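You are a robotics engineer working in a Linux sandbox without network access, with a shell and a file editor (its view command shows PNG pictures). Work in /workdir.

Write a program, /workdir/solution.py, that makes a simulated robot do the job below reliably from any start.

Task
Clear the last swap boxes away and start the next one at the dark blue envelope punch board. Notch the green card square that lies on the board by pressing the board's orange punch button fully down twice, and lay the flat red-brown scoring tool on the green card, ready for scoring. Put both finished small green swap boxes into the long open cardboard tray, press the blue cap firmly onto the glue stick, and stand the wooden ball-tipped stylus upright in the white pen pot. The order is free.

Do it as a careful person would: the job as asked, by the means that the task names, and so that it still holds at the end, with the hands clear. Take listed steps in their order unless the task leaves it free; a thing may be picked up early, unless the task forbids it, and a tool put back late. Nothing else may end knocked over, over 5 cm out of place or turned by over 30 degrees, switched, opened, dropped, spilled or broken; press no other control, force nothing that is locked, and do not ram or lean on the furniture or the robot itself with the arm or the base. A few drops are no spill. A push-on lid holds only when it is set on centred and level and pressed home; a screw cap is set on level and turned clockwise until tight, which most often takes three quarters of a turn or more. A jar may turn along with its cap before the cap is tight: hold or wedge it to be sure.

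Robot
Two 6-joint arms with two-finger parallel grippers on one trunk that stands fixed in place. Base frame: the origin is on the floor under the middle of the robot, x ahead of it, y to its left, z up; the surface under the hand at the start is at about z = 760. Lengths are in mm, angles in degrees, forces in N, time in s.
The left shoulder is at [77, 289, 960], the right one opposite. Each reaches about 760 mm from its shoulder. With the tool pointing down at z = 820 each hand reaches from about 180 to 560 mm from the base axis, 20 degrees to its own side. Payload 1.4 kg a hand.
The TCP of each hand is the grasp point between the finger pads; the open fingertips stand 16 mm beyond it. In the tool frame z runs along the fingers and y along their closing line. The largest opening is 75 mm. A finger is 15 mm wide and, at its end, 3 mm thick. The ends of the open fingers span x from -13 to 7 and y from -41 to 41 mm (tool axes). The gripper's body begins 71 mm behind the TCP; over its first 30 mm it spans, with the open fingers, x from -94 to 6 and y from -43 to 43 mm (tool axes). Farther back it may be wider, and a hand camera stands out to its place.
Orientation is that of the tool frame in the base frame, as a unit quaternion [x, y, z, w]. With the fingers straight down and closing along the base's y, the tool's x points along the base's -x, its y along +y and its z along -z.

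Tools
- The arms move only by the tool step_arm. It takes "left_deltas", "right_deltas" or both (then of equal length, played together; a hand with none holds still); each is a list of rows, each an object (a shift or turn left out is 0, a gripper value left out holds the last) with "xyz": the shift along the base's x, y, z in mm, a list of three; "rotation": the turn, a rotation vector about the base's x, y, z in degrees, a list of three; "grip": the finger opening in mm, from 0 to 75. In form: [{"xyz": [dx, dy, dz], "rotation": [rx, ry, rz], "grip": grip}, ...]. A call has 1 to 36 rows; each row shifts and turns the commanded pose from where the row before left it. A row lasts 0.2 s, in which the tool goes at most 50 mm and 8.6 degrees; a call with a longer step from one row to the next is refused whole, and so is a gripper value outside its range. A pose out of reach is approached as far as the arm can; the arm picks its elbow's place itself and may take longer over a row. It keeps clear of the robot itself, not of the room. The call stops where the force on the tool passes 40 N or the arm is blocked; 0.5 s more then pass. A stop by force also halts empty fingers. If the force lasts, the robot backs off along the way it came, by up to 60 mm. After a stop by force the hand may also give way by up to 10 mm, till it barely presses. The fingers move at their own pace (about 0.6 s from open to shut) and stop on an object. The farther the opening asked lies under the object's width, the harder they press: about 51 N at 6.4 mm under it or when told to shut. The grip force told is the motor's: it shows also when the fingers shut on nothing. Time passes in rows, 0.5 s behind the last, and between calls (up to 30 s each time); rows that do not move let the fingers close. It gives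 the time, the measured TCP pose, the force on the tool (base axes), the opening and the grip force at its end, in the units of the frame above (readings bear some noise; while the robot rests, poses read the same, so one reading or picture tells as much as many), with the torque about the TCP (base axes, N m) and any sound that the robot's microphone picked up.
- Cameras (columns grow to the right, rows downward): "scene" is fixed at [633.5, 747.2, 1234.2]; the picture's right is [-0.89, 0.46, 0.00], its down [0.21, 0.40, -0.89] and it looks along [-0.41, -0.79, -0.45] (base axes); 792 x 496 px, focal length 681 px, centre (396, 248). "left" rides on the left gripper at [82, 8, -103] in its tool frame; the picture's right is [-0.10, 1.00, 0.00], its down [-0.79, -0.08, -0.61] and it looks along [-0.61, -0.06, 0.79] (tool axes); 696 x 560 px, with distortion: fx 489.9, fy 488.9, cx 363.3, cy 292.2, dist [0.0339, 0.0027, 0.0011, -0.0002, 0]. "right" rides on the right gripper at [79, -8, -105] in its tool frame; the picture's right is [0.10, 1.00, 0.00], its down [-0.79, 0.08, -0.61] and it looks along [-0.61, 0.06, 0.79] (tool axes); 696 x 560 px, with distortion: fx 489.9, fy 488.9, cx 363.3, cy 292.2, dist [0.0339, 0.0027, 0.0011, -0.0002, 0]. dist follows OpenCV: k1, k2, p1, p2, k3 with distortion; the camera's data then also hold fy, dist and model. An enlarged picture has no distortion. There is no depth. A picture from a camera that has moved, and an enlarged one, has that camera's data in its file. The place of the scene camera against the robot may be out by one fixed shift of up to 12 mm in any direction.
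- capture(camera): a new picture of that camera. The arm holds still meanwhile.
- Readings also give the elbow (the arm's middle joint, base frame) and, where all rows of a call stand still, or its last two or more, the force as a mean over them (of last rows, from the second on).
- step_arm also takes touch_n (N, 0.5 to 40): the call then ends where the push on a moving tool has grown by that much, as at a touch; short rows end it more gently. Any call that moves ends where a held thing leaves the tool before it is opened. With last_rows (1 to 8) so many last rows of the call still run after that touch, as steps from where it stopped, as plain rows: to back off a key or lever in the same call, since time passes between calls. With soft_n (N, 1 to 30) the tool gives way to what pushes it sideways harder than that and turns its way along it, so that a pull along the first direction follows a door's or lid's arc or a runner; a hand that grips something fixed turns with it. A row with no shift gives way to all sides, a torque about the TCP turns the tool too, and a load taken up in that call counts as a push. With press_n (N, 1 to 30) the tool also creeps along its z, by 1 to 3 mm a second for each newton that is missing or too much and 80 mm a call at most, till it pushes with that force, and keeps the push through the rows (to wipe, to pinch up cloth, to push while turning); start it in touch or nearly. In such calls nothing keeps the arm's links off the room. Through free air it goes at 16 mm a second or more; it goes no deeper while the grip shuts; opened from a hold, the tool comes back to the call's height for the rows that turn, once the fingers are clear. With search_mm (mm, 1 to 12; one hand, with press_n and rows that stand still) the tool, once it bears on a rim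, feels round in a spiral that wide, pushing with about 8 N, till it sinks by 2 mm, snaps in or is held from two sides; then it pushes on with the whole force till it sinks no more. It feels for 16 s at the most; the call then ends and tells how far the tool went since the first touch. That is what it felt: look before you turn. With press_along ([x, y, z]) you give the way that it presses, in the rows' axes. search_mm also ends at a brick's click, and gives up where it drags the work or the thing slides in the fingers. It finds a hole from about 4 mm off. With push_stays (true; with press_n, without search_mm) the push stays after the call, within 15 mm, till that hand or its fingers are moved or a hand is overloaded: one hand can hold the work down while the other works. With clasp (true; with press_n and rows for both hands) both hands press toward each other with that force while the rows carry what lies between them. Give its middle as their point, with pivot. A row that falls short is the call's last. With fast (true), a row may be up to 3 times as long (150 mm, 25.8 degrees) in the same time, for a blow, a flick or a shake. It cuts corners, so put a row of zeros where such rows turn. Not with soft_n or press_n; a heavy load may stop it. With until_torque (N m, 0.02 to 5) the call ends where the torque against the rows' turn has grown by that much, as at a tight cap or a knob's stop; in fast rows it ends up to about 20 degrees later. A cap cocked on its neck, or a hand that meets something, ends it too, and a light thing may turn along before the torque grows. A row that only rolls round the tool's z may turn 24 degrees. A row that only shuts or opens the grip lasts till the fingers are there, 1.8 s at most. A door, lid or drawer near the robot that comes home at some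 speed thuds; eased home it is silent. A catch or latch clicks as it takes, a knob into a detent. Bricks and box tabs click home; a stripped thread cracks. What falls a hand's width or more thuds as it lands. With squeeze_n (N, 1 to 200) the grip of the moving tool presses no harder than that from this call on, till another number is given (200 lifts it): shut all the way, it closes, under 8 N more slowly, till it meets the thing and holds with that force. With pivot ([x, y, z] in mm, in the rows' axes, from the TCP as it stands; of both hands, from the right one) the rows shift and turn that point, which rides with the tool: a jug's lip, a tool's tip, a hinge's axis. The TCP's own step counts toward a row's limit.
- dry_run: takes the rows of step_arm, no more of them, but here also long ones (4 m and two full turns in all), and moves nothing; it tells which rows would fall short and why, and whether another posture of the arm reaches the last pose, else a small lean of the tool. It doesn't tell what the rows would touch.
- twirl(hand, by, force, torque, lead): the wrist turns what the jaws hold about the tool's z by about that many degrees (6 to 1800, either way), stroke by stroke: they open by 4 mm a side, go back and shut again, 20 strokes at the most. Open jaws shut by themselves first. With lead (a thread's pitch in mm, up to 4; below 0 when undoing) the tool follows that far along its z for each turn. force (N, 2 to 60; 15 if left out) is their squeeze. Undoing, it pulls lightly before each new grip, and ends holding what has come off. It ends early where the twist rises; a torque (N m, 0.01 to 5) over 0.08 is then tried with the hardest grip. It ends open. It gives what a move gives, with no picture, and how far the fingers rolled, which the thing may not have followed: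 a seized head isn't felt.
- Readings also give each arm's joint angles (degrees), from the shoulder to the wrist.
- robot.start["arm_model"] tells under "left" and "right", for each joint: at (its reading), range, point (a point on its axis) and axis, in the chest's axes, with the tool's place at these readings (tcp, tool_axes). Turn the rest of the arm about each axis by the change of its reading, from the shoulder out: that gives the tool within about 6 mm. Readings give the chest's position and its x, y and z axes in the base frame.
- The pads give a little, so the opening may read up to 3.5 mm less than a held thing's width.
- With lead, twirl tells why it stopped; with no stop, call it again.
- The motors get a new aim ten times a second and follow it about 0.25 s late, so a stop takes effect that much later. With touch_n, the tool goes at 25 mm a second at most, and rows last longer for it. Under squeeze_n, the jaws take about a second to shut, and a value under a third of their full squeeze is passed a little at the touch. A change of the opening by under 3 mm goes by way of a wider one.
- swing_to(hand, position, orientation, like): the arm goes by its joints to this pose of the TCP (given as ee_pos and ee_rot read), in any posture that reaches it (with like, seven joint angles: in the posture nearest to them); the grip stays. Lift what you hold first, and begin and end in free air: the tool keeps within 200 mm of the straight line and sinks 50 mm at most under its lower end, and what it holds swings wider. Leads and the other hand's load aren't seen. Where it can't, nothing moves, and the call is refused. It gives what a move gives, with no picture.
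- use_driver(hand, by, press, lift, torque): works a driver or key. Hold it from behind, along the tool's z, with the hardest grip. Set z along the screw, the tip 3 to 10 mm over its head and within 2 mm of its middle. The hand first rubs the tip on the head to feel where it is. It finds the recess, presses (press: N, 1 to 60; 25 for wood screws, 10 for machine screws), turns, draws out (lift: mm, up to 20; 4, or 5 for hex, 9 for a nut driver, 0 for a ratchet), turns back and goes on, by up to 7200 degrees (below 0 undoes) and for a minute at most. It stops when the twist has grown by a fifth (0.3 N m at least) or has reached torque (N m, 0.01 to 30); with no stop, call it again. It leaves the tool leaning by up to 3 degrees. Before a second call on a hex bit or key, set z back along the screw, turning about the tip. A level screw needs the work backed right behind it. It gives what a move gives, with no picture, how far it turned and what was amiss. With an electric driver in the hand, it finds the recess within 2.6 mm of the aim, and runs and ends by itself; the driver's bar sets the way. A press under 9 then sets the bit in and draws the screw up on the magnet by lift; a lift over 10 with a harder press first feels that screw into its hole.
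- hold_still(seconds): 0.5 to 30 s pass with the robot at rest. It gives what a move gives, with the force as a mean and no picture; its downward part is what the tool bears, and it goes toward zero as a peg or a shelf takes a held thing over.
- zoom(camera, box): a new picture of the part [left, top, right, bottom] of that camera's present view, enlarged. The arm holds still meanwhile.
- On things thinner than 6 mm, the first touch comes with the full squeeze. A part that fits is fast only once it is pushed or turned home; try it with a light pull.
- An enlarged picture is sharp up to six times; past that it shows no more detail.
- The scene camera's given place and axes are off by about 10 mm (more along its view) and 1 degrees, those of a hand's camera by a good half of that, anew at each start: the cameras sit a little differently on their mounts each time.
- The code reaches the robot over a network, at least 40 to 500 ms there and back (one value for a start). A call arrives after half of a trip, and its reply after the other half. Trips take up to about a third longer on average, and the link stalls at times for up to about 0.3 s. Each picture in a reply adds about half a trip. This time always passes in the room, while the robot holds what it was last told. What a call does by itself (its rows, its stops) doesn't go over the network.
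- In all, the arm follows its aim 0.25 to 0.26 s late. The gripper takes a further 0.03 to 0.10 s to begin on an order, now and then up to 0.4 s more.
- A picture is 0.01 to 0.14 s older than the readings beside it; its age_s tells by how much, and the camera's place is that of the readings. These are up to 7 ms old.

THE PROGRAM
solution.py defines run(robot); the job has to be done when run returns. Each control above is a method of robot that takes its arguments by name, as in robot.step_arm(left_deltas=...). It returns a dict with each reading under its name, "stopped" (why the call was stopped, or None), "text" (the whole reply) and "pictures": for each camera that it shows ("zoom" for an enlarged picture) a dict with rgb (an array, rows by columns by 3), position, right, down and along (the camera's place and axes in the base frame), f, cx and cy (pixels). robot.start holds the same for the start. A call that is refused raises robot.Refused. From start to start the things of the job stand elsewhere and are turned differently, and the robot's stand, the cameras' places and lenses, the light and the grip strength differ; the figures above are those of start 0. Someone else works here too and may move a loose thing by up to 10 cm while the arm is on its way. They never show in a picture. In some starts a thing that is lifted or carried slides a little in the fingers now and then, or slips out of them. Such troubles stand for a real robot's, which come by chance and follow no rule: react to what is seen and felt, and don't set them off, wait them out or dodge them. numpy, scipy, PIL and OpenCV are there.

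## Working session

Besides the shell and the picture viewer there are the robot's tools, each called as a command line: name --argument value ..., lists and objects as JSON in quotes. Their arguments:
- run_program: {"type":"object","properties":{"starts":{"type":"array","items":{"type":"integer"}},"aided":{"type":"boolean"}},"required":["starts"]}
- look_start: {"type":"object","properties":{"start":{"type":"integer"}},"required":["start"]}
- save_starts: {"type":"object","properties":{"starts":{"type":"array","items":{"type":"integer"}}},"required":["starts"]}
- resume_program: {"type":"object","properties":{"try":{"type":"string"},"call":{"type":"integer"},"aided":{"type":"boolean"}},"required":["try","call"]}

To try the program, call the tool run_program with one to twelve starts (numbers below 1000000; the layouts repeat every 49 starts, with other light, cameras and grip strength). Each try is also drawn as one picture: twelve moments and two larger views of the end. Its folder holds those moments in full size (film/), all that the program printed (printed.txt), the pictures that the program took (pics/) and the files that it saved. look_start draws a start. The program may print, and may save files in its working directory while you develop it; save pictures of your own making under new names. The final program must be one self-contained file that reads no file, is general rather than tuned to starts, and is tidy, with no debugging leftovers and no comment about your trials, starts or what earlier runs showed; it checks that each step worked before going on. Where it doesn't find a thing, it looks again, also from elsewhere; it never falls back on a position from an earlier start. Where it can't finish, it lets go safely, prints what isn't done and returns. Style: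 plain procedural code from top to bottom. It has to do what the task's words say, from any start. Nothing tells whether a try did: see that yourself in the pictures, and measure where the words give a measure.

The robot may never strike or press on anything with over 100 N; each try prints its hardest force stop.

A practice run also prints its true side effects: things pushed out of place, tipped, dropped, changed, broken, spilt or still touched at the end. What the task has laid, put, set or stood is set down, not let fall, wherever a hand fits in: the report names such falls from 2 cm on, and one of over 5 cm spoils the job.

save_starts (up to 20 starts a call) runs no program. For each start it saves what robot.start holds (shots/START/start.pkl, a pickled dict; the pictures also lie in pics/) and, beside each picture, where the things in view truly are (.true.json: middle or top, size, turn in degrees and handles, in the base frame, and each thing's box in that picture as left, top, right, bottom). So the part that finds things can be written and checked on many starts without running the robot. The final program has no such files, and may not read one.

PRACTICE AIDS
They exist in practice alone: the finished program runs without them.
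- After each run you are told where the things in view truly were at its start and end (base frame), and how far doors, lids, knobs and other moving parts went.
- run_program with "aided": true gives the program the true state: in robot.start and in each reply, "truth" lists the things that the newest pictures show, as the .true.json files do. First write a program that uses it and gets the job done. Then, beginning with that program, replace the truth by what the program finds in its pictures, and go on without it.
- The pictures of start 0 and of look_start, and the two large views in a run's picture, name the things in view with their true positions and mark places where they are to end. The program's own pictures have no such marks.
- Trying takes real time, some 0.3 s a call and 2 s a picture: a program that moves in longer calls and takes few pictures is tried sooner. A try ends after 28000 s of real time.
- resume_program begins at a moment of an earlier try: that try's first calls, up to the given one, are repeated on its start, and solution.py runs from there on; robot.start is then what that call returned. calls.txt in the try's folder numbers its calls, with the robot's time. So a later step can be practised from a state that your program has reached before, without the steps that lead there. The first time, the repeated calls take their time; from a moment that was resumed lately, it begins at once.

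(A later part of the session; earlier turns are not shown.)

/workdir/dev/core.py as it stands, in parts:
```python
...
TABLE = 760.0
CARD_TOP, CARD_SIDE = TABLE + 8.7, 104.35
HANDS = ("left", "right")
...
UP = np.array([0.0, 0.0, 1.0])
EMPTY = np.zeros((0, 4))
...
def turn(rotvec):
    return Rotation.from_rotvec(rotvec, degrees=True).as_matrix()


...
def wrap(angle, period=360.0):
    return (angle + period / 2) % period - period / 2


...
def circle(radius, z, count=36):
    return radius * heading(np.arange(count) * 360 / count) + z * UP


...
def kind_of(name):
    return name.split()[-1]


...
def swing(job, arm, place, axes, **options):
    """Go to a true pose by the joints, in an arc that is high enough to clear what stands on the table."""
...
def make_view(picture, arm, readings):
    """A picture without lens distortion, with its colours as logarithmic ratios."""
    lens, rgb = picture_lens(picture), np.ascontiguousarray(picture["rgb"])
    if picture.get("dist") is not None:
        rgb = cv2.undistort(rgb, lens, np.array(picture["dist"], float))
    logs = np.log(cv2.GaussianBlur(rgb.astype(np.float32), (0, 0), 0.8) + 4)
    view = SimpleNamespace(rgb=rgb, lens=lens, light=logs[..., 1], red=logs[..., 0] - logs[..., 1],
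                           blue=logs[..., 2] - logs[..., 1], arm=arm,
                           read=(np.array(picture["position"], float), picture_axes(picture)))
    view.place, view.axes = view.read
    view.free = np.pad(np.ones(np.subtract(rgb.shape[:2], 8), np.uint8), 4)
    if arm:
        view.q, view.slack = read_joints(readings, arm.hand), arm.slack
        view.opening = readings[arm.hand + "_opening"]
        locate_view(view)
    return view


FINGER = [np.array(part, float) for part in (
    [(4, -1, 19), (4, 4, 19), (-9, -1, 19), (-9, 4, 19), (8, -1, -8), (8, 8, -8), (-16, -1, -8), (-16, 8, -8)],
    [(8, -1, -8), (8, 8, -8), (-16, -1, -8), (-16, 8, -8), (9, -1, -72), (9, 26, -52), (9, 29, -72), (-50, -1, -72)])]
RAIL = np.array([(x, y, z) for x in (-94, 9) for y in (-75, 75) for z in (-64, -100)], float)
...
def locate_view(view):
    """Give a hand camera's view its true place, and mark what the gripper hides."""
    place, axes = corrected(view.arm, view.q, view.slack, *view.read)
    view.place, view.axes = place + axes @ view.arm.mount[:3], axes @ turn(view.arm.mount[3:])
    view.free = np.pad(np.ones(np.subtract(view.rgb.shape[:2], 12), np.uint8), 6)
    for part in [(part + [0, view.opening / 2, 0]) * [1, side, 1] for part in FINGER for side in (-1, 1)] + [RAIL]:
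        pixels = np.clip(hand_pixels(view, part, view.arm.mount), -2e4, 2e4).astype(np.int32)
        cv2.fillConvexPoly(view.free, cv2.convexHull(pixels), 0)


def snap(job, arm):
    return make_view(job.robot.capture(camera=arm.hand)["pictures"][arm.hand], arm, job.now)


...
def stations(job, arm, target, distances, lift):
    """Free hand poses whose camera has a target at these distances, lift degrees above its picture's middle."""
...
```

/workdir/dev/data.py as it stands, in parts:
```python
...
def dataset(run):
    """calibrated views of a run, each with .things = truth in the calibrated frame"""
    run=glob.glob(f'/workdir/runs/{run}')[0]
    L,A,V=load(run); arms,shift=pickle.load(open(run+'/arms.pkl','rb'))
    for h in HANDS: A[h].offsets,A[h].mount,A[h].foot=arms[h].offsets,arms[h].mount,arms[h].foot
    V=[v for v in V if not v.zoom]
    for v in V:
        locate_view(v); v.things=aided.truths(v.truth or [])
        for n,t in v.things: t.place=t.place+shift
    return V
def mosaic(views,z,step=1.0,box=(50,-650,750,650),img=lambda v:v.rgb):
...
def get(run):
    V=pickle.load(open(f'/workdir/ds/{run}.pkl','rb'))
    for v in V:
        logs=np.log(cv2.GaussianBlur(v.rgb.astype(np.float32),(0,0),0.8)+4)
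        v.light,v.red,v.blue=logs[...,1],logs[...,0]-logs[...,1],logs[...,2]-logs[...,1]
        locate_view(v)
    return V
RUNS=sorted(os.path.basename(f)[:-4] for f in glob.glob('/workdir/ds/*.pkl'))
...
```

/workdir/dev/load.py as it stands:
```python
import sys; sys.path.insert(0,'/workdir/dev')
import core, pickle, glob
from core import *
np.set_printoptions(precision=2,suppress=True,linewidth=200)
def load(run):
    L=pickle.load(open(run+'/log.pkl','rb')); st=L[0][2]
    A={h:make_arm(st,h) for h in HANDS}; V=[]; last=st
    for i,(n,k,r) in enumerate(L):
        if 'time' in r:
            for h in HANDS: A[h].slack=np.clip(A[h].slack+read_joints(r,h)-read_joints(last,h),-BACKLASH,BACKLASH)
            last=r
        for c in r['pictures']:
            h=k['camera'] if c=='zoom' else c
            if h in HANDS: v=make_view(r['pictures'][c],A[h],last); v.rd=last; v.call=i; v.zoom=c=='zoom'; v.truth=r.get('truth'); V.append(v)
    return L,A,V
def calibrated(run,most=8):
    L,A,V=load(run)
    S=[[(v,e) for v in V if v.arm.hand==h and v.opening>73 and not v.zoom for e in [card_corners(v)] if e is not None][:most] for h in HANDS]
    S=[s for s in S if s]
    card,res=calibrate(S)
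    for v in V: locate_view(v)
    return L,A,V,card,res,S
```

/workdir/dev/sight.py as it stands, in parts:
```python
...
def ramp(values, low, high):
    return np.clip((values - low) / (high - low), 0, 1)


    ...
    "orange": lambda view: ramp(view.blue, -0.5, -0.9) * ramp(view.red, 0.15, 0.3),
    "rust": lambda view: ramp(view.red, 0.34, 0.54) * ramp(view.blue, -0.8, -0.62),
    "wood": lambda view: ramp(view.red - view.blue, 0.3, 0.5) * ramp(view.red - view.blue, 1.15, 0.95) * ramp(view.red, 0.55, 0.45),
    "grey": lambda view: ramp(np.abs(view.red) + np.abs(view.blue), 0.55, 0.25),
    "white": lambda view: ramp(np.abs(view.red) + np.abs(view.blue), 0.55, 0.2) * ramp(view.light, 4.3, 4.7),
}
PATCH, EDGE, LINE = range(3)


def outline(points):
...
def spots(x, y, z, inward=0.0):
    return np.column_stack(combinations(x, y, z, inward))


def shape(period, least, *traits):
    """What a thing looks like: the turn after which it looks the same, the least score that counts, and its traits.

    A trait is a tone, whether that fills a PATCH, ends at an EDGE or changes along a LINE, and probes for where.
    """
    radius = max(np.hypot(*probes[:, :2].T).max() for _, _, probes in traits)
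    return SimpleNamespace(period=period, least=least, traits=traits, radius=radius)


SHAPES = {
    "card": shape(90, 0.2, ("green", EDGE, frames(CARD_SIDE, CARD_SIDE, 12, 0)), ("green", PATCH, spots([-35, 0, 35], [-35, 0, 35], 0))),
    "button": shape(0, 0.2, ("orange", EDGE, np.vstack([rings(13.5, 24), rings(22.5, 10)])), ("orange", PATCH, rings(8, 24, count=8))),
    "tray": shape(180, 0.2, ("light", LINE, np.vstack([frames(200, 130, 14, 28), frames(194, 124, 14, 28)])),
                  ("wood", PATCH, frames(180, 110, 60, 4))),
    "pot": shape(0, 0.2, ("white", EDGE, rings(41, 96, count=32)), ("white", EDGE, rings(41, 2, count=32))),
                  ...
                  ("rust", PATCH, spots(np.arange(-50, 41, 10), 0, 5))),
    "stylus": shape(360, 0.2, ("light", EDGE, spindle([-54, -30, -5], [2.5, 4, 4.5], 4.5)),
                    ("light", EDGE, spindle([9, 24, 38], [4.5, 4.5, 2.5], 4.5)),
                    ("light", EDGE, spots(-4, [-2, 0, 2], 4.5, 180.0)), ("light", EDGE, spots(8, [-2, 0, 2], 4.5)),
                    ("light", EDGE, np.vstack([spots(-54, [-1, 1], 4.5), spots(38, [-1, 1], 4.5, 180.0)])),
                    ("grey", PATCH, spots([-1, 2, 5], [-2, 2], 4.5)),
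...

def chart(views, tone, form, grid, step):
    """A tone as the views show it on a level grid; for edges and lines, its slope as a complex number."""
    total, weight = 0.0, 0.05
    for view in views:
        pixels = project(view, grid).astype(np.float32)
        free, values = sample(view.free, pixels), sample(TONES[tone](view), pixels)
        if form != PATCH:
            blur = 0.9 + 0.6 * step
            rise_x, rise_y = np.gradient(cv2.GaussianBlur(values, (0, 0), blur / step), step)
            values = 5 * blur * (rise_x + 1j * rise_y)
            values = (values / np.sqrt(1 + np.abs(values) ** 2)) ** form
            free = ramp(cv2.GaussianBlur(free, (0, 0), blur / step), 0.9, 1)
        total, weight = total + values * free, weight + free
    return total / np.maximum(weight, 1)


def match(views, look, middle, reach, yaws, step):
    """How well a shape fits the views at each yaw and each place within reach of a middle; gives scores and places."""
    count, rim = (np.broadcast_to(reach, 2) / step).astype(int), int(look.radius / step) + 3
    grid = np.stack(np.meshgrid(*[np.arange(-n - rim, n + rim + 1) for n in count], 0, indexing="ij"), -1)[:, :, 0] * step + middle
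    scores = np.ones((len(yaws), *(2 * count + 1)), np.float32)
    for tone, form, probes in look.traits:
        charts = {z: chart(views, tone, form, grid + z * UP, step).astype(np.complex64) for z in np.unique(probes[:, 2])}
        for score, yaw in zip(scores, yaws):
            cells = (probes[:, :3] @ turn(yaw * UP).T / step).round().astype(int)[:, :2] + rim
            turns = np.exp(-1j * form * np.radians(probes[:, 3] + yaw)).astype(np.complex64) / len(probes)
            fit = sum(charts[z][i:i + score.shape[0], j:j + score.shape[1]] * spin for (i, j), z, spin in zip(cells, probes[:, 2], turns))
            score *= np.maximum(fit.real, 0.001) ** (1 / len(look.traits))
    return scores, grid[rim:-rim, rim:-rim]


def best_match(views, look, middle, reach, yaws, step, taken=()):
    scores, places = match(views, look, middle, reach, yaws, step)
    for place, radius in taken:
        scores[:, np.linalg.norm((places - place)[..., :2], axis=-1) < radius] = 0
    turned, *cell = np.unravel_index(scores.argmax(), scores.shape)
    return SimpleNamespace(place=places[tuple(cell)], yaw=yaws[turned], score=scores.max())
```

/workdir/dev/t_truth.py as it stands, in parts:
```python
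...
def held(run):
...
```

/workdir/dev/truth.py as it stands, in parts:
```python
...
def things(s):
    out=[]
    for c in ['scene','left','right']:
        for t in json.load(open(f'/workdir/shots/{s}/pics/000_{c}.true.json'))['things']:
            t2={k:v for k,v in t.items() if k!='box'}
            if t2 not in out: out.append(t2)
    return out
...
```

View /tmp/m.png

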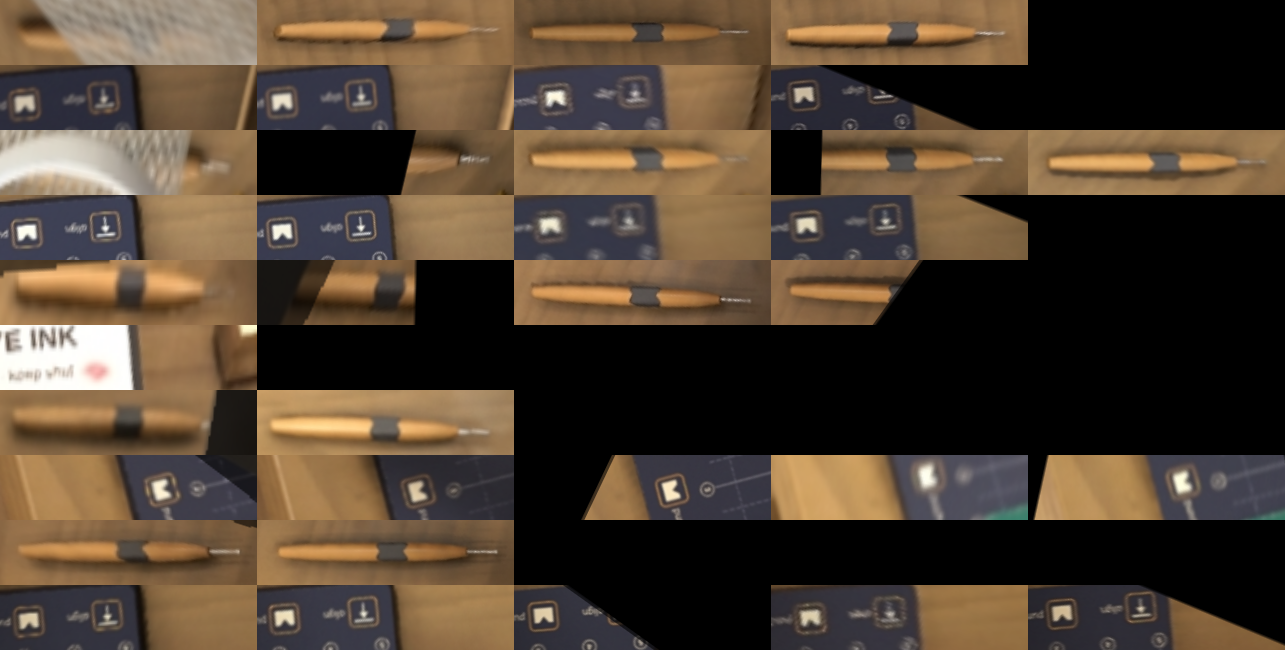

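```bash
cd /workdir; python3 - <<'E'
p='dev/sight.py'; s=open(p).read()
a=s.index('''                    ("light", EDGE, np.vstack([spots(-54'''); b=s.index("}\n\n\ndef chart")
s=s[:a]+'''                    ("grey", PATCH, spots([-1, 2, 5], [-2, 2], 4.5)), ("grey", PATCH, spots([42, 46, 50], [-2, 0, 2], 4.5)),
                    ("wood", PATCH, spots([-48, -36, -24, -12], 0, 4.5)), ("wood", PATCH, spots([15, 24, 33], 0, 4.5))),
'''+s[b:]
s=s.replace('''    total, weight = 0.0, 0.05
''','''    total, weight = 0.0, 0.0
''')
s=s.replace('''        total, weight = total + values * free, weight + free
    return total / np.maximum(weight, 1)''','''        free = free * (400 / np.linalg.norm(grid - view.place, axis=-1)) ** 5
        total, weight = total + values * free, weight + free
    return total / np.maximum(weight, 0.1)''')
open(p,'w').write(s)
E
(python3 dev/t_match.py stylus 0 2 > /tmp/p1.txt & python3 dev/t_match.py stylus 1 2 > /tmp/p2.txt; wait); cat /tmp/p1.txt /tmp/p2.txt | cut -c1-80
```

```text
6_1 | flip0.37 stylus 0.59/0.54@(19,238) f0.59 e(3.4 -4.4 1) 8s
9_27 | flip0.34 stylus 0.72/0.51@(197,-206) f0.71 e(3.5 -0.4 -0) 8s
9_31 | flip0.36 stylus 0.79/0.53@(-18,249) f0.80 e(-3.9 1.5 -1) 8s
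9_38 | flip0.45 stylus 0.74/0.52@(38,186) f0.80 e(0.7 -0.4 -0) 7s
0_14 | flip0.37 stylus 0.75/0.53@(-35,247) f0.76 e(2.5 -2.8 1) 8s
0_27 | flip0.33 stylus 0.71/0.51@(199,-205) f0.72 e(3.4 -1.2 -0) 7s
0_34 | flip0.51 stylus 0.67/0.54@(242,-111) f0.70 e(1.9 3.0 -0) 8s
0_9 | flip0.46 stylus 0.77/0.55@(214,-31) f0.79 e(3.1 -1.9 0) 7s
6_3 | flip0.32 stylus 0.62/0.53@(42,175) f0.60 e(1.9 0.0 -0) 8s
9_28 | flip0.54 stylus 0.60/0.52@(-14,199) f0.62 e(1.7 -4.1 -0) 8s
9_33 | flip0.45 stylus 0.67/0.55@(-66,149) f0.69 e(5.1 -2.2 1) 8s
9_6 | flip0.41 stylus 0.73/0.57@(124,-114) f0.77 e(2.6 -5.8 0) 7s
0_21 | flip0.33 stylus 0.73/0.58@(-192,596) f0.72 e(0.1 -1.9 2) 8s
0_33 | flip0.43 stylus 0.66/0.54@(-66,149) f0.69 e(4.7 -1.7 1) 7s
0_4 | flip0.54 stylus 0.64/0.54@(-38,205) f0.65 e(2.7 -0.6 0) 7s
```

```bash
cd /workdir; cat > /tmp/b.py <<'E'
import sys; sys.path.insert(0,'/workdir/dev')
from data import *
from sight import *
n=sys.argv[1]; look=SHAPES[n]
for run in RUNS[int(sys.argv[2])::4]:
    V=get(run)[18:28]; t=[t for v in V for m,t in v.things if m==n][0]
    yaws=np.arange(0,360,5.); ims=[]
    f=best_match(V,look,np.array([430,0,760.]),(260,620),yaws,2.0,[(t.place,30)])
    t=best_match(V,look,t.place,8,t.yaw+np.arange(-4,5,2.),2.0)
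    for x,k in ((t,'T'),(f,'F')):
        print(k,run[2:],x.place.round(),'%.2f |'%x.score,*['%.2f'%match(V,SimpleNamespace(radius=look.radius,traits=[tr]),x.place,0,[x.yaw],2.0)[0].max() for tr in look.traits])
E
(python3 /tmp/b.py stylus 0 > /tmp/p1.txt & python3 /tmp/b.py stylus 2 > /tmp/p2.txt; wait); cat /tmp/p1.txt /tmp/p2.txt | sort
```

```text
F 0_start14 [ 364. -116.  760.] 0.56 | 0.33 0.47 0.81 0.33 0.97 1.00 1.00 0.22
F 0_start27 [ 620. -528.  760.] 0.51 | 0.09 0.24 0.69 0.73 0.45 0.97 1.00 1.00
F 0_start34 [ 684. -354.  760.] 0.53 | 0.15 0.17 0.44 0.86 0.71 1.00 1.00 1.00
F 0_start9 [ 686. -358.  760.] 0.54 | 0.17 0.16 0.63 0.74 0.69 1.00 1.00 0.84
F 6_start1 [366. -72. 760.] 0.55 | 0.27 0.37 0.88 0.44 0.90 0.98 1.00 0.24
F 9_start27 [ 620. -528.  760.] 0.51 | 0.12 0.19 0.69 0.64 0.51 0.97 1.00 0.93
F 9_start31 [312. -70. 760.] 0.54 | 0.29 0.47 0.91 0.34 0.93 0.96 1.00 0.20
F 9_start38 [312. -76. 760.] 0.52 | 0.13 0.58 0.80 0.51 0.79 0.88 1.00 0.25
T 0_start14 [ 401. -368.  760.] 0.76 | 0.80 0.76 0.87 0.73 0.98 0.29 1.00 1.00
T 0_start27 [ 425. -325.  760.] 0.75 | 0.79 0.78 0.77 0.70 0.98 0.29 1.00 1.00
T 0_start34 [ 444. -278.  760.] 0.71 | 0.85 0.69 0.76 0.67 0.95 0.23 0.97 0.98
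T 0_start9 [ 478. -329.  760.] 0.79 | 0.69 0.64 0.78 0.79 1.00 0.57 1.00 1.00
T 6_start1 [ 348. -316.  760.] 0.63 | 0.79 0.58 0.68 0.70 0.96 0.13 0.99 0.99
T 9_start27 [ 424. -323.  760.] 0.74 | 0.79 0.80 0.76 0.74 0.97 0.25 1.00 1.00
T 9_start31 [ 327. -318.  760.] 0.81 | 0.73 0.71 0.85 0.75 0.99 0.56 0.99 1.00
T 9_start38 [ 274. -263.  760.] 0.77 | 0.79 0.79 0.75 0.65 1.00 0.42 1.00 0.98
```

```bash
cd /workdir; python3 - <<'E'
p='dev/sight.py'; s=open(p).read()
a=s.index('''    "stylus": shape('''); b=s.index("}\n\n\ndef chart")
s=s[:a]+'''    "stylus": shape(360, 0.2, *[("light", EDGE, spots(along, -side * half, 4.5, side * 90.0)) for side in (-1, 1)
                                for along, half in ((np.arange(-51, -6, 4), 3.7), (np.arange(11, 36, 4), 4.0))],
                    ("light", EDGE, spots(-4, [-2, 0, 2], 4.5, 180.0)), ("light", EDGE, spots(8, [-2, 0, 2], 4.5)),
                    ("grey", PATCH, spots([-1, 2, 5], [-2, 2], 4.5)), ("grey", PATCH, spots([42, 46, 50], [-1, 0, 1], 4.5)),
                    ("wood", PATCH, spots([-48, -36, -24, -12], 0, 4.5)), ("wood", PATCH, spots([15, 24, 33], 0, 4.5))),
'''+s[b:]
s=s.replace('''"grey": lambda view: ramp(np.abs(view.red) + np.abs(view.blue), 0.55, 0.25),''','''"grey": lambda view: ramp(np.abs(view.red) + np.abs(view.blue), 0.6, 0.35),''')
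s=s.replace('''    for tone, form, probes in look.traits:
        charts = {z: chart(views, tone, form, grid + z * UP, step).astype(np.complex64) for z in np.unique(probes[:, 2])}
        for score, yaw in zip(scores, yaws):''','''    needs = {(tone, form, z) for tone, form, probes in look.traits for z in probes[:, 2]}
    charts = {(tone, form, z): chart(views, tone, form, grid + z * UP, step).astype(np.complex64) for tone, form, z in needs}
    for tone, form, probes in look.traits:
        for score, yaw in zip(scores, yaws):''')
s=s.replace("sum(charts[z][i:i","sum(charts[tone, form, z][i:i")
open(p,'w').write(s)
E
(python3 dev/t_match.py stylus,tray,stick 0 2 > /tmp/p1.txt & python3 dev/t_match.py stylus,tool,pot 1 2 > /tmp/p2.txt; wait); cat /tmp/p1.txt /tmp/p2.txt | sed 's/@([-0-9,]*)//g; s/ [0-9]s//g'
```

```text
6_1 | flip0.40 stylus 0.74/0.52 f0.71 e(3.9 -3.9 -0) | tray 0.71/0.54 f0.73 e(-0.1 2.6 0) | stick 0.48/0.26 f0.51 e(1.9 0.1 0)
9_27 | flip0.37 stylus 0.75/0.49 f0.81 e(3.5 -0.9 -0) | tray 0.80/0.65 f0.77 e(1.0 5.6 -0) | stick 0.57/0.34 f0.56 e(2.5 0.1 0)
9_31 | flip0.37 stylus 0.75/0.50 f0.85 e(-4.4 1.0 -1) | tray 0.74/0.54 f0.78 e(0.6 0.5 0) | stick 0.48/0.41 f0.51 e(-0.4 -1.0 0)
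9_38 | flip0.52 stylus 0.76/0.50 f0.86 e(1.2 -0.4 1) | tray 0.72/0.53 f0.78 e(1.2 1.6 0) | stick 0.47/0.32 f0.52 e(0.7 -0.4 0)
0_14 | flip0.39 stylus 0.78/0.53 f0.85 e(2.5 -2.3 1) | tray 0.73/0.58 f0.71 e(-0.0 0.2 -0) | stick 0.51/0.35 f0.54 e(2.0 -0.8 0)
0_27 | flip0.39 stylus 0.78/0.46 f0.82 e(3.4 -1.7 -0) | tray 0.80/0.65 f0.78 e(0.4 5.8 -0) | stick 0.57/0.37 f0.56 e(1.9 0.3 0)
0_34 | flip0.55 stylus 0.79/0.51 f0.79 e(1.9 3.0 1) | tray 0.72/0.58 f0.80 e(1.4 1.0 1) | stick 0.56/0.32 f0.55 e(0.4 0.5 0)
0_9 | flip0.58 stylus 0.79/0.56 f0.80 e(3.6 -1.9 2) | tray 0.70/0.61 f0.78 e(3.6 1.1 -0) | stick 0.52/0.37 f0.51 e(1.6 0.1 0)
6_3 | flip0.37 stylus 0.72/0.50 f0.69 e(2.4 -0.5 0) | flip0.78 tool 0.84/0.63 f0.79 e(0.4 0.5 -0) | pot 0.50/0.18 f0.51 e(1.4 0.0 0)
9_28 | flip0.56 stylus 0.61/0.49 f0.71 e(1.7 -4.1 -0) | flip0.80 tool 0.86/0.62 f0.78 e(0.2 -2.1 0) | pot 0.56/0.20 f0.53 e(1.7 -0.1 0)
9_33 | flip0.39 stylus 0.75/0.54 f0.76 e(5.1 -1.7 -0) | flip0.82 tool 0.90/0.61 f0.88 e(1.6 -1.2 1) | pot 0.54/0.16 f0.53 e(1.6 -1.2 0)
9_6 | flip0.36 stylus 0.64/0.53 f0.77 e(2.6 -5.8 0) | flip0.80 tool 0.88/0.49 f0.82 e(1.1 -2.3 -2) | pot 0.35/0.19 f0.36 e(0.6 -1.3 0)
0_21 | flip0.38 stylus 0.70/0.60 f0.83 e(0.6 -1.9 1) | flip0.80 tool 0.85/0.63 f0.83 e(1.1 -0.9 -1) | pot 0.42/0.17 f0.40 e(1.1 -1.4 0)
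0_33 | flip0.41 stylus 0.75/0.55 f0.76 e(4.7 -1.7 -0) | flip0.82 tool 0.90/0.60 f0.87 e(1.7 -1.7 1) | pot 0.52/0.15 f0.53 e(1.7 -0.7 0)
0_4 | flip0.56 stylus 0.73/0.50 f0.75 e(2.7 -0.6 0) | flip0.80 tool 0.89/0.65 f0.84 e(1.2 -1.1 1) | pot 0.29/0.15 f0.29 e(1.2 -1.6 0)
```

```bash
cd /workdir; python3 - <<'E'
p='dev/sight.py'; s=open(p).read()
s=s.replace('''ramp(view.red, 0.34, 0.54) * ramp(view.blue, -0.8, -0.62),''','''ramp(view.red, 0.34, 0.54) * ramp(np.abs(view.blue + 0.42), 0.38, 0.22),''')
s=s.replace('''ramp(view.light, 4.3, 4.7),
}''','''ramp(view.light, 4.3, 4.7),
    "board": lambda view: ramp(view.blue - view.red, 0.05, 0.15) * ramp(view.light, 4.9, 4.6),
    "gaudy": lambda view: (view.blue < -0.75) | (view.blue > 0.28) | ((np.abs(view.red - 0.55) < 0.25) & (view.blue > -0.1)),
}''')
s=s.replace("scores = np.ones((len(yaws), *(2 * count + 1)), np.float32)","misfits = np.zeros((len(yaws), *(2 * count + 1)), np.float32)")
s=s.replace("for score, yaw in zip(scores, yaws):","for misfit, yaw in zip(misfits, yaws):")
s=s.replace("[i:i + score.shape[0], j:j + score.shape[1]]","[i:i + len(misfit), j:j + len(misfit.T)]")
s=s.replace('''            score *= np.maximum(fit.real, 0.001) ** (1 / len(look.traits))
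    return scores, grid''','''            misfit += 1 / np.maximum(fit.real, 0.001)
    return len(look.traits) / misfits, grid''')
s=s.replace('''def shape(period, least, *traits):
    """What a thing looks like: the turn after which it looks the same, the least score that counts, and its traits.
''','''def shape(period, level, least, *traits):
    """A thing's looks: the turn after which it looks the same, its foot's height if that is fixed, the least score, its traits.
''')
s=s.replace("return SimpleNamespace(period=period, least=least, traits=traits, radius=radius)","return SimpleNamespace(period=period, level=level, least=least, traits=traits, radius=radius, notch=np.degrees(5 / radius))")
for n,l in dict(card='CARD_TOP',button='CARD_TOP',tray='TABLE',pot='TABLE',stick='None',cap='None',box='None',tool='None',stylus='None').items():
    import re
    s=re.sub(r'("%s": shape\(\d+), '%n, r'\1, %s, '%l, s)
s+='''

def ground(job, views, thing, radius):
    """The height of what a thing stands on: the table, a pale mat, the tray's floor or the board."""
    ring = thing.place + circle(min(radius, 30) + 10, 0)[None]
    shares = [chart(views, tone, PATCH, ring, 1).mean() for tone in ("wood", "white", "board")]
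    return TABLE + 4 * max(np.argmax(shares), "tray" in job.things and in_tray(job, thing))


def in_tray(job, thing):
    tray = job.things["tray"]
    return (np.abs((thing.place - tray.place) @ turn(tray.yaw * UP))[:2] < [90, 60]).all()


def refined(views, look, thing):
    return best_match(views, look, thing.place, 5, thing.yaw + look.notch * (np.linspace(-1, 1, 11) if look.period else np.zeros(1)), 0.5)


def find(job, views, name, middle=(430, 0), reach=(290, 660)):
    """The best match for a thing within reach of a middle and away from what looks like it, or None."""
    look = SHAPES[kind_of(name)]
    taken = [(job.things[other].place, 25) for other in LOOKALIKES.get(name, ()) if other in job.things]
    yaws = np.arange(0, look.period or 1, look.notch)
    thing = best_match(views, look, np.r_[middle[:2], look.level or TABLE + 3], reach, yaws, 2.0, taken)
    if thing.score < look.least:
        return None
    thing.place[2] = look.level or ground(job, views, thing, look.radius)
    return refined(views, look, thing)


def find_again(views, name, old, reach=16):
    """A thing close by where it is thought to be, or None."""
    look = SHAPES[kind_of(name)]
    yaws = old.yaw + look.notch * (np.arange(-2, 3) if look.period else np.zeros(1))
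    thing = best_match(views, look, old.place, reach, yaws, 2.0)
    if thing.score < look.least or np.abs(thing.place - old.place).max() > reach - 1:
        return None
    return refined(views, look, thing)


def stylus_in_pot(views, pot):
    """Whether some wood shows against the pot's white floor."""
    floor = pot.place + np.stack(np.meshgrid(np.arange(-22.0, 23), np.arange(-22.0, 23), 4), -1)[:, :, 0]
    steep = [view for view in views if np.linalg.norm((view.place - pot.place)[:2]) < view.place[2] - TABLE]
    return max([0] + [cv2.blur(chart([view], "wood", PATCH, floor, 1), (5, 5)).max() for view in steep])


def find_clutter(job, views):
    """Posts where something brightly coloured stands that is none of the job's things."""
    grid = np.stack(np.meshgrid(np.arange(150.0, 760, 4), np.arange(-700.0, 700, 4), TABLE + 42), -1)[:, :, 0]
    solid = cv2.blur(chart(views, "gaudy", PATCH, grid, 4), (3, 3)) > 0.6
    posts = grid[::4, ::4][cv2.dilate(solid.astype(np.uint8), np.ones((3, 3)))[::4, ::4] > 0]
    for name, thing in job.things.items():
        if kind_of(name) in ("button", "stick", "cap", "box", "card"):
            posts = posts[np.linalg.norm((posts - thing.place)[:, :2], axis=1) > (160 if name == "card" else 55)]
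    return [(x, y, 16.0, TABLE + 66) for x, y, _ in posts]


# ---------------------------------------------------------------- looking round

LOOKALIKES = {"second box": ["first box"], "cap": ["stick"]}
SURVEY = ((185, 0), (230, 55), (370, 35), (510, 25), (370, -15))


def look_at(job, arm, target, distance, twist=0.0):
    """A picture of a target from above, from about that distance and turned by about that twist."""
    places, axes, _, yaw, tilt, far = stations(job, arm, target, distance + np.arange(-90, 31, 30), 16.0)
    best = np.argmin(np.abs(yaw - twist) + np.abs(tilt + 5) + 0.3 * np.abs(far - distance))
    swing(job, arm, places[best], axes[best], rest=1, **({} if arm.load.size else {"grip": 75}))
    return snap(job, arm)


def take_stock(job, views):
    """Note where the views show each thing to be."""
    job.things = things = {}
    for name in ("card", "button", "tray", "pot", "stick", "cap", "first box", "second box", "tool", "stylus"):
        if job.held and job.held.name == name or name == "button" and "card" not in things:
            continue
        thing = find(job, views, name, things["card"].place, 110) if name == "button" else find(job, views, name)
        if name == "cap" and "stick" in things:
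            thing = find_again(views, name, SimpleNamespace(place=things["stick"].place + CAP_SEAT * UP, yaw=0.0), 8) or thing
        if name == "stylus" and not thing and "pot" in things and stylus_in_pot(views, things["pot"]) > 0.6:
            thing = things["pot"]
        if thing:
            things[name] = thing
    job.clutter = find_clutter(job, views)
'''
s=s.replace("PATCH, EDGE, LINE = range(3)\n","PATCH, EDGE, LINE = range(3)\nCAP_SEAT = 60.0\n")
open(p,'w').write(s)
p='dev/core.py'; s=open(p).read()
s=s.replace('''        view.opening = readings[arm.hand + "_opening"]
''','''        view.opening, view.load = readings[arm.hand + "_opening"], arm.load
''')
s=s.replace('''        cv2.fillConvexPoly(view.free, cv2.convexHull(pixels), 0)
''','''        cv2.fillConvexPoly(view.free, cv2.convexHull(pixels), 0)
    view.free = cv2.erode(view.free, np.ones((7, 7), np.uint8))
''')
s=s.replace('''    for part in [(part + [0, view.opening / 2, 0]) * [1, side, 1] for part in FINGER for side in (-1, 1)] + [RAIL]:
''','''    load = [np.vstack([ball[:3] + ball[3] * sign * np.eye(3) for ball in view.load for sign in (-1, 1)])] if len(view.load) else []
    for part in [(part + [0, view.opening / 2, 0]) * [1, side, 1] for part in FINGER for side in (-1, 1)] + [RAIL] + load:
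''')
s=s.replace('''"""Give a hand camera's view its true place, and mark what the gripper hides."""''','''"""Give a hand camera's view its true place, and mark what the gripper and its load hide."""''')
open(p,'w').write(s)
p='dev/data.py'; s=open(p).read()
s=s.replace("        locate_view(v)\n    return V\nRUNS","        v.load=getattr(v,'load',EMPTY); locate_view(v)\n    return V\nRUNS")
open(p,'w').write(s)
E
cat > dev/t_stock.py <<'E'
import sys; sys.path.insert(0,'/workdir/dev')
from data import *
from sight import *
import sight,time
for l in SHAPES.values(): l.least=0.01
for run in RUNS[int(sys.argv[1])::int(sys.argv[2])]:
    A=get(run)
    for V in (A[18:28],A[-10:]):
        job=SimpleNamespace(held=None); t0=time.time(); out=[]
        SHAPES['cap'].least=0.3
        take_stock(job,V)
        for n,f in job.things.items():
            T=[t for v in V for m,t in v.things if m==kind_of(n)]
            t=min(T,key=lambda x:np.linalg.norm(x.place-f.place)) if T else None
            e=np.linalg.norm((f.place-t.place)[:2]) if t else 999; dz=f.place[2]-t.place[2] if t else 0; dy=wrap(f.yaw-t.yaw,SHAPES[kind_of(n)].period or 1e-9) if t else 0
            out.append('%s %.2f'%(n[:3],f.score)+(' e%.0f'%e)*int(e>5)+(' dz%.0f'%dz)*int(abs(dz)>1)+(' dy%.0f'%dy)*int(abs(dy)>3))
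        print(run[2:].replace('_start','_'),*out,'inpot %.2f'%stylus_in_pot(V,job.things['pot']),len(job.clutter),'%.0fs'%(time.time()-t0),sep='|')
E
(python3 dev/t_stock.py 0 2 > /tmp/p1.txt & python3 dev/t_stock.py 1 2 > /tmp/p2.txt; wait); cat /tmp/p1.txt /tmp/p2.txt
```

```text
6_1|car 0.82|but 0.51|tra 0.70|pot 0.40|sti 0.46|cap 0.59|fir 0.57|sec 0.54|too 0.88|sty 0.67 e6|inpot 0.07|110|33s
6_1|car 0.77|but 0.51|tra 0.72|pot 0.40|sti 0.51|cap 0.41|fir 0.69|sec 0.64|too 0.87|sty 0.39 e227 dz-3 dy-136|inpot 1.00|114|30s
9_27|car 0.81|but 0.53|tra 0.74 e6|pot 0.43|sti 0.51|cap 0.66|fir 0.57|sec 0.50|too 0.88|sty 0.81|inpot 0.00|92|33s
9_27|car 0.78|but 0.51|tra 0.74 e7|pot 0.37|sti 0.57|cap 0.52|fir 0.63|sec 0.60|too 0.82|sty 0.38 e515 dy112|inpot 1.00|81|32s
9_31|car 0.83|but 0.54|tra 0.75|pot 0.45|sti 0.46|cap 0.63|fir 0.56|sec 0.59|too 0.75 e6|sty 0.84|inpot 0.00|130|31s
9_31|car 0.46|but 0.56|tra 0.64|pot 0.20|sti 0.45|cap 0.73 e5|fir 0.64|sec 0.45|too 0.16 e461 dy103|sty 0.36 e262 dz8 dy-128|inpot 0.00|32|30s
9_38|car 0.83|but 0.52|tra 0.75|pot 0.46|sti 0.47|cap 0.64|fir 0.58|sec 0.55|too 0.77|sty 0.86|inpot 0.00|128|31s
9_38|car 0.76|but 0.51|tra 0.77|pot 0.45|sti 0.57|cap 0.65|fir 0.62|sec 0.54|too 0.84|sty 0.34 e217 dz7|inpot 1.00|125|30s
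0_14|car 0.82|but 0.52|tra 0.71|pot 0.43|sti 0.50|cap 0.61|fir 0.59|sec 0.54|too 0.88|sty 0.83|inpot 0.01|126|33s
0_14|car 0.78|but 0.50|tra 0.74|pot 0.41|sti 0.56|cap 0.58|fir 0.71|sec 0.64|too 0.84|sty 0.34 e114 dz5 dy-136|inpot 0.96|126|32s
0_27|car 0.81|but 0.53|tra 0.75 e5|pot 0.43|sti 0.51|cap 0.66|fir 0.58|sec 0.50|too 0.87|sty 0.80|inpot 0.00|88|33s
0_27|car 0.64|but 0.52|tra 0.76 e6|pot 0.42|sti 0.58|cap 0.55|fir 0.61|sec 0.61|too 0.84|sty 0.36 e509 dz3 dy-93|inpot 0.70|81|32s
0_34|car 0.82|but 0.50|tra 0.77|pot 0.53|sti 0.51|cap 0.64|fir 0.59|sec 0.57|too 0.85|sty 0.78|inpot 0.00|134|32s
0_34|car 0.76|but 0.50|tra 0.78|pot 0.50|sti 0.57|cap 0.56|fir 0.67|sec 0.46|too 0.84|sty 0.38 e185 dz7 dy-52|inpot 1.00|130|29s
0_9|car 0.82|but 0.52|tra 0.76|pot 0.42|sti 0.46|cap 0.63|fir 0.57|sec 0.55|too 0.82|sty 0.78|inpot 0.00|133|31s
0_9|car 0.75|but 0.51|tra 0.73|pot 0.43|sti 0.57|cap 0.61|fir 0.64|sec 0.60|too 0.83|sty 0.38 e245 dz6 dy166|inpot 0.41|133|31s
6_3|car 0.82|but 0.48|tra 0.69|pot 0.50|sti 0.49|cap 0.62|fir 0.58|sec 0.55|too 0.77|sty 0.65|inpot 0.01|121|32s
6_3|car 0.79|but 0.49|tra 0.73|pot 0.48|sti 0.65|cap 0.63|fir 0.70|sec 0.69|too 0.88|sty 0.32 e105 dy-132|inpot 1.00|118|30s
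9_28|car 0.79|but 0.51|tra 0.73|pot 0.53|sti 0.41|cap 0.52|fir 0.57|sec 0.49|too 0.76|sty 0.69|inpot 0.01|114|33s
9_28|car 0.75|but 0.53|tra 0.74|pot 0.53|sti 0.53|cap 0.58|fir 0.72|sec 0.67|too 0.86|sty 0.32 e159 dz-3 dy-136|inpot 1.00|108|33s
9_33|car 0.81|but 0.52|tra 0.72|pot 0.53|sti 0.47|cap 0.64|fir 0.58|sec 0.56|too 0.88|sty 0.75 e5|inpot 0.00|123|32s
9_33|car 0.65|but 0.51|tra 0.76|pot 0.51|sti 0.52|cap 0.55|fir 0.55|sec 0.55 dy-4|too 0.88|sty 0.75 e5|inpot 0.00|129|31s
9_6|car 0.80|but 0.55|tra 0.81|pot 0.35|sti 0.40|cap 0.53|fir 0.57|sec 0.53|too 0.81|sty 0.74 e6|inpot 0.00|106|31s
9_6|car 0.73|but 0.55|tra 0.83|pot 0.34|sti 0.46|cap 0.53|fir 0.52|sec 0.52|too 0.84|sty 0.35 e103 dy-119|inpot 0.96|111|31s
0_21|car 0.82|but 0.53|tra 0.75|pot 0.40|sti 0.43|cap 0.61|fir 0.56|sec 0.56|too 0.83|sty 0.82|inpot 0.00|110|35s
0_21|car 0.75|but 0.52|tra 0.75|pot 0.41|sti 0.54|cap 0.58|fir 0.64|sec 0.68|too 0.82|sty 0.51 e575 dz-3 dy-48|inpot 1.00|114|34s
0_33|car 0.82|but 0.52|tra 0.73|pot 0.53|sti 0.46|cap 0.64|fir 0.58|sec 0.55|too 0.87|sty 0.75 e5|inpot 0.00|125|35s
0_33|car 0.73|but 0.51|tra 0.75|pot 0.53|sti 0.56|cap 0.58|fir 0.53|sec 0.56|too 0.82|sty 0.32 e104 dz-2 dy-46|inpot 1.00|125|33s
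0_4|car 0.80|but 0.50|tra 0.70|pot 0.28|sti 0.52|cap 0.61|fir 0.57|sec 0.58|too 0.83|sty 0.75|inpot 0.06|98|29s
0_4|car 0.77|but 0.51|tra 0.70|pot 0.28|sti 0.57|cap 0.62|fir 0.64|sec 0.63|too 0.87|sty 0.33 e141 dz-3 dy118|inpot 0.96|96|31s
```

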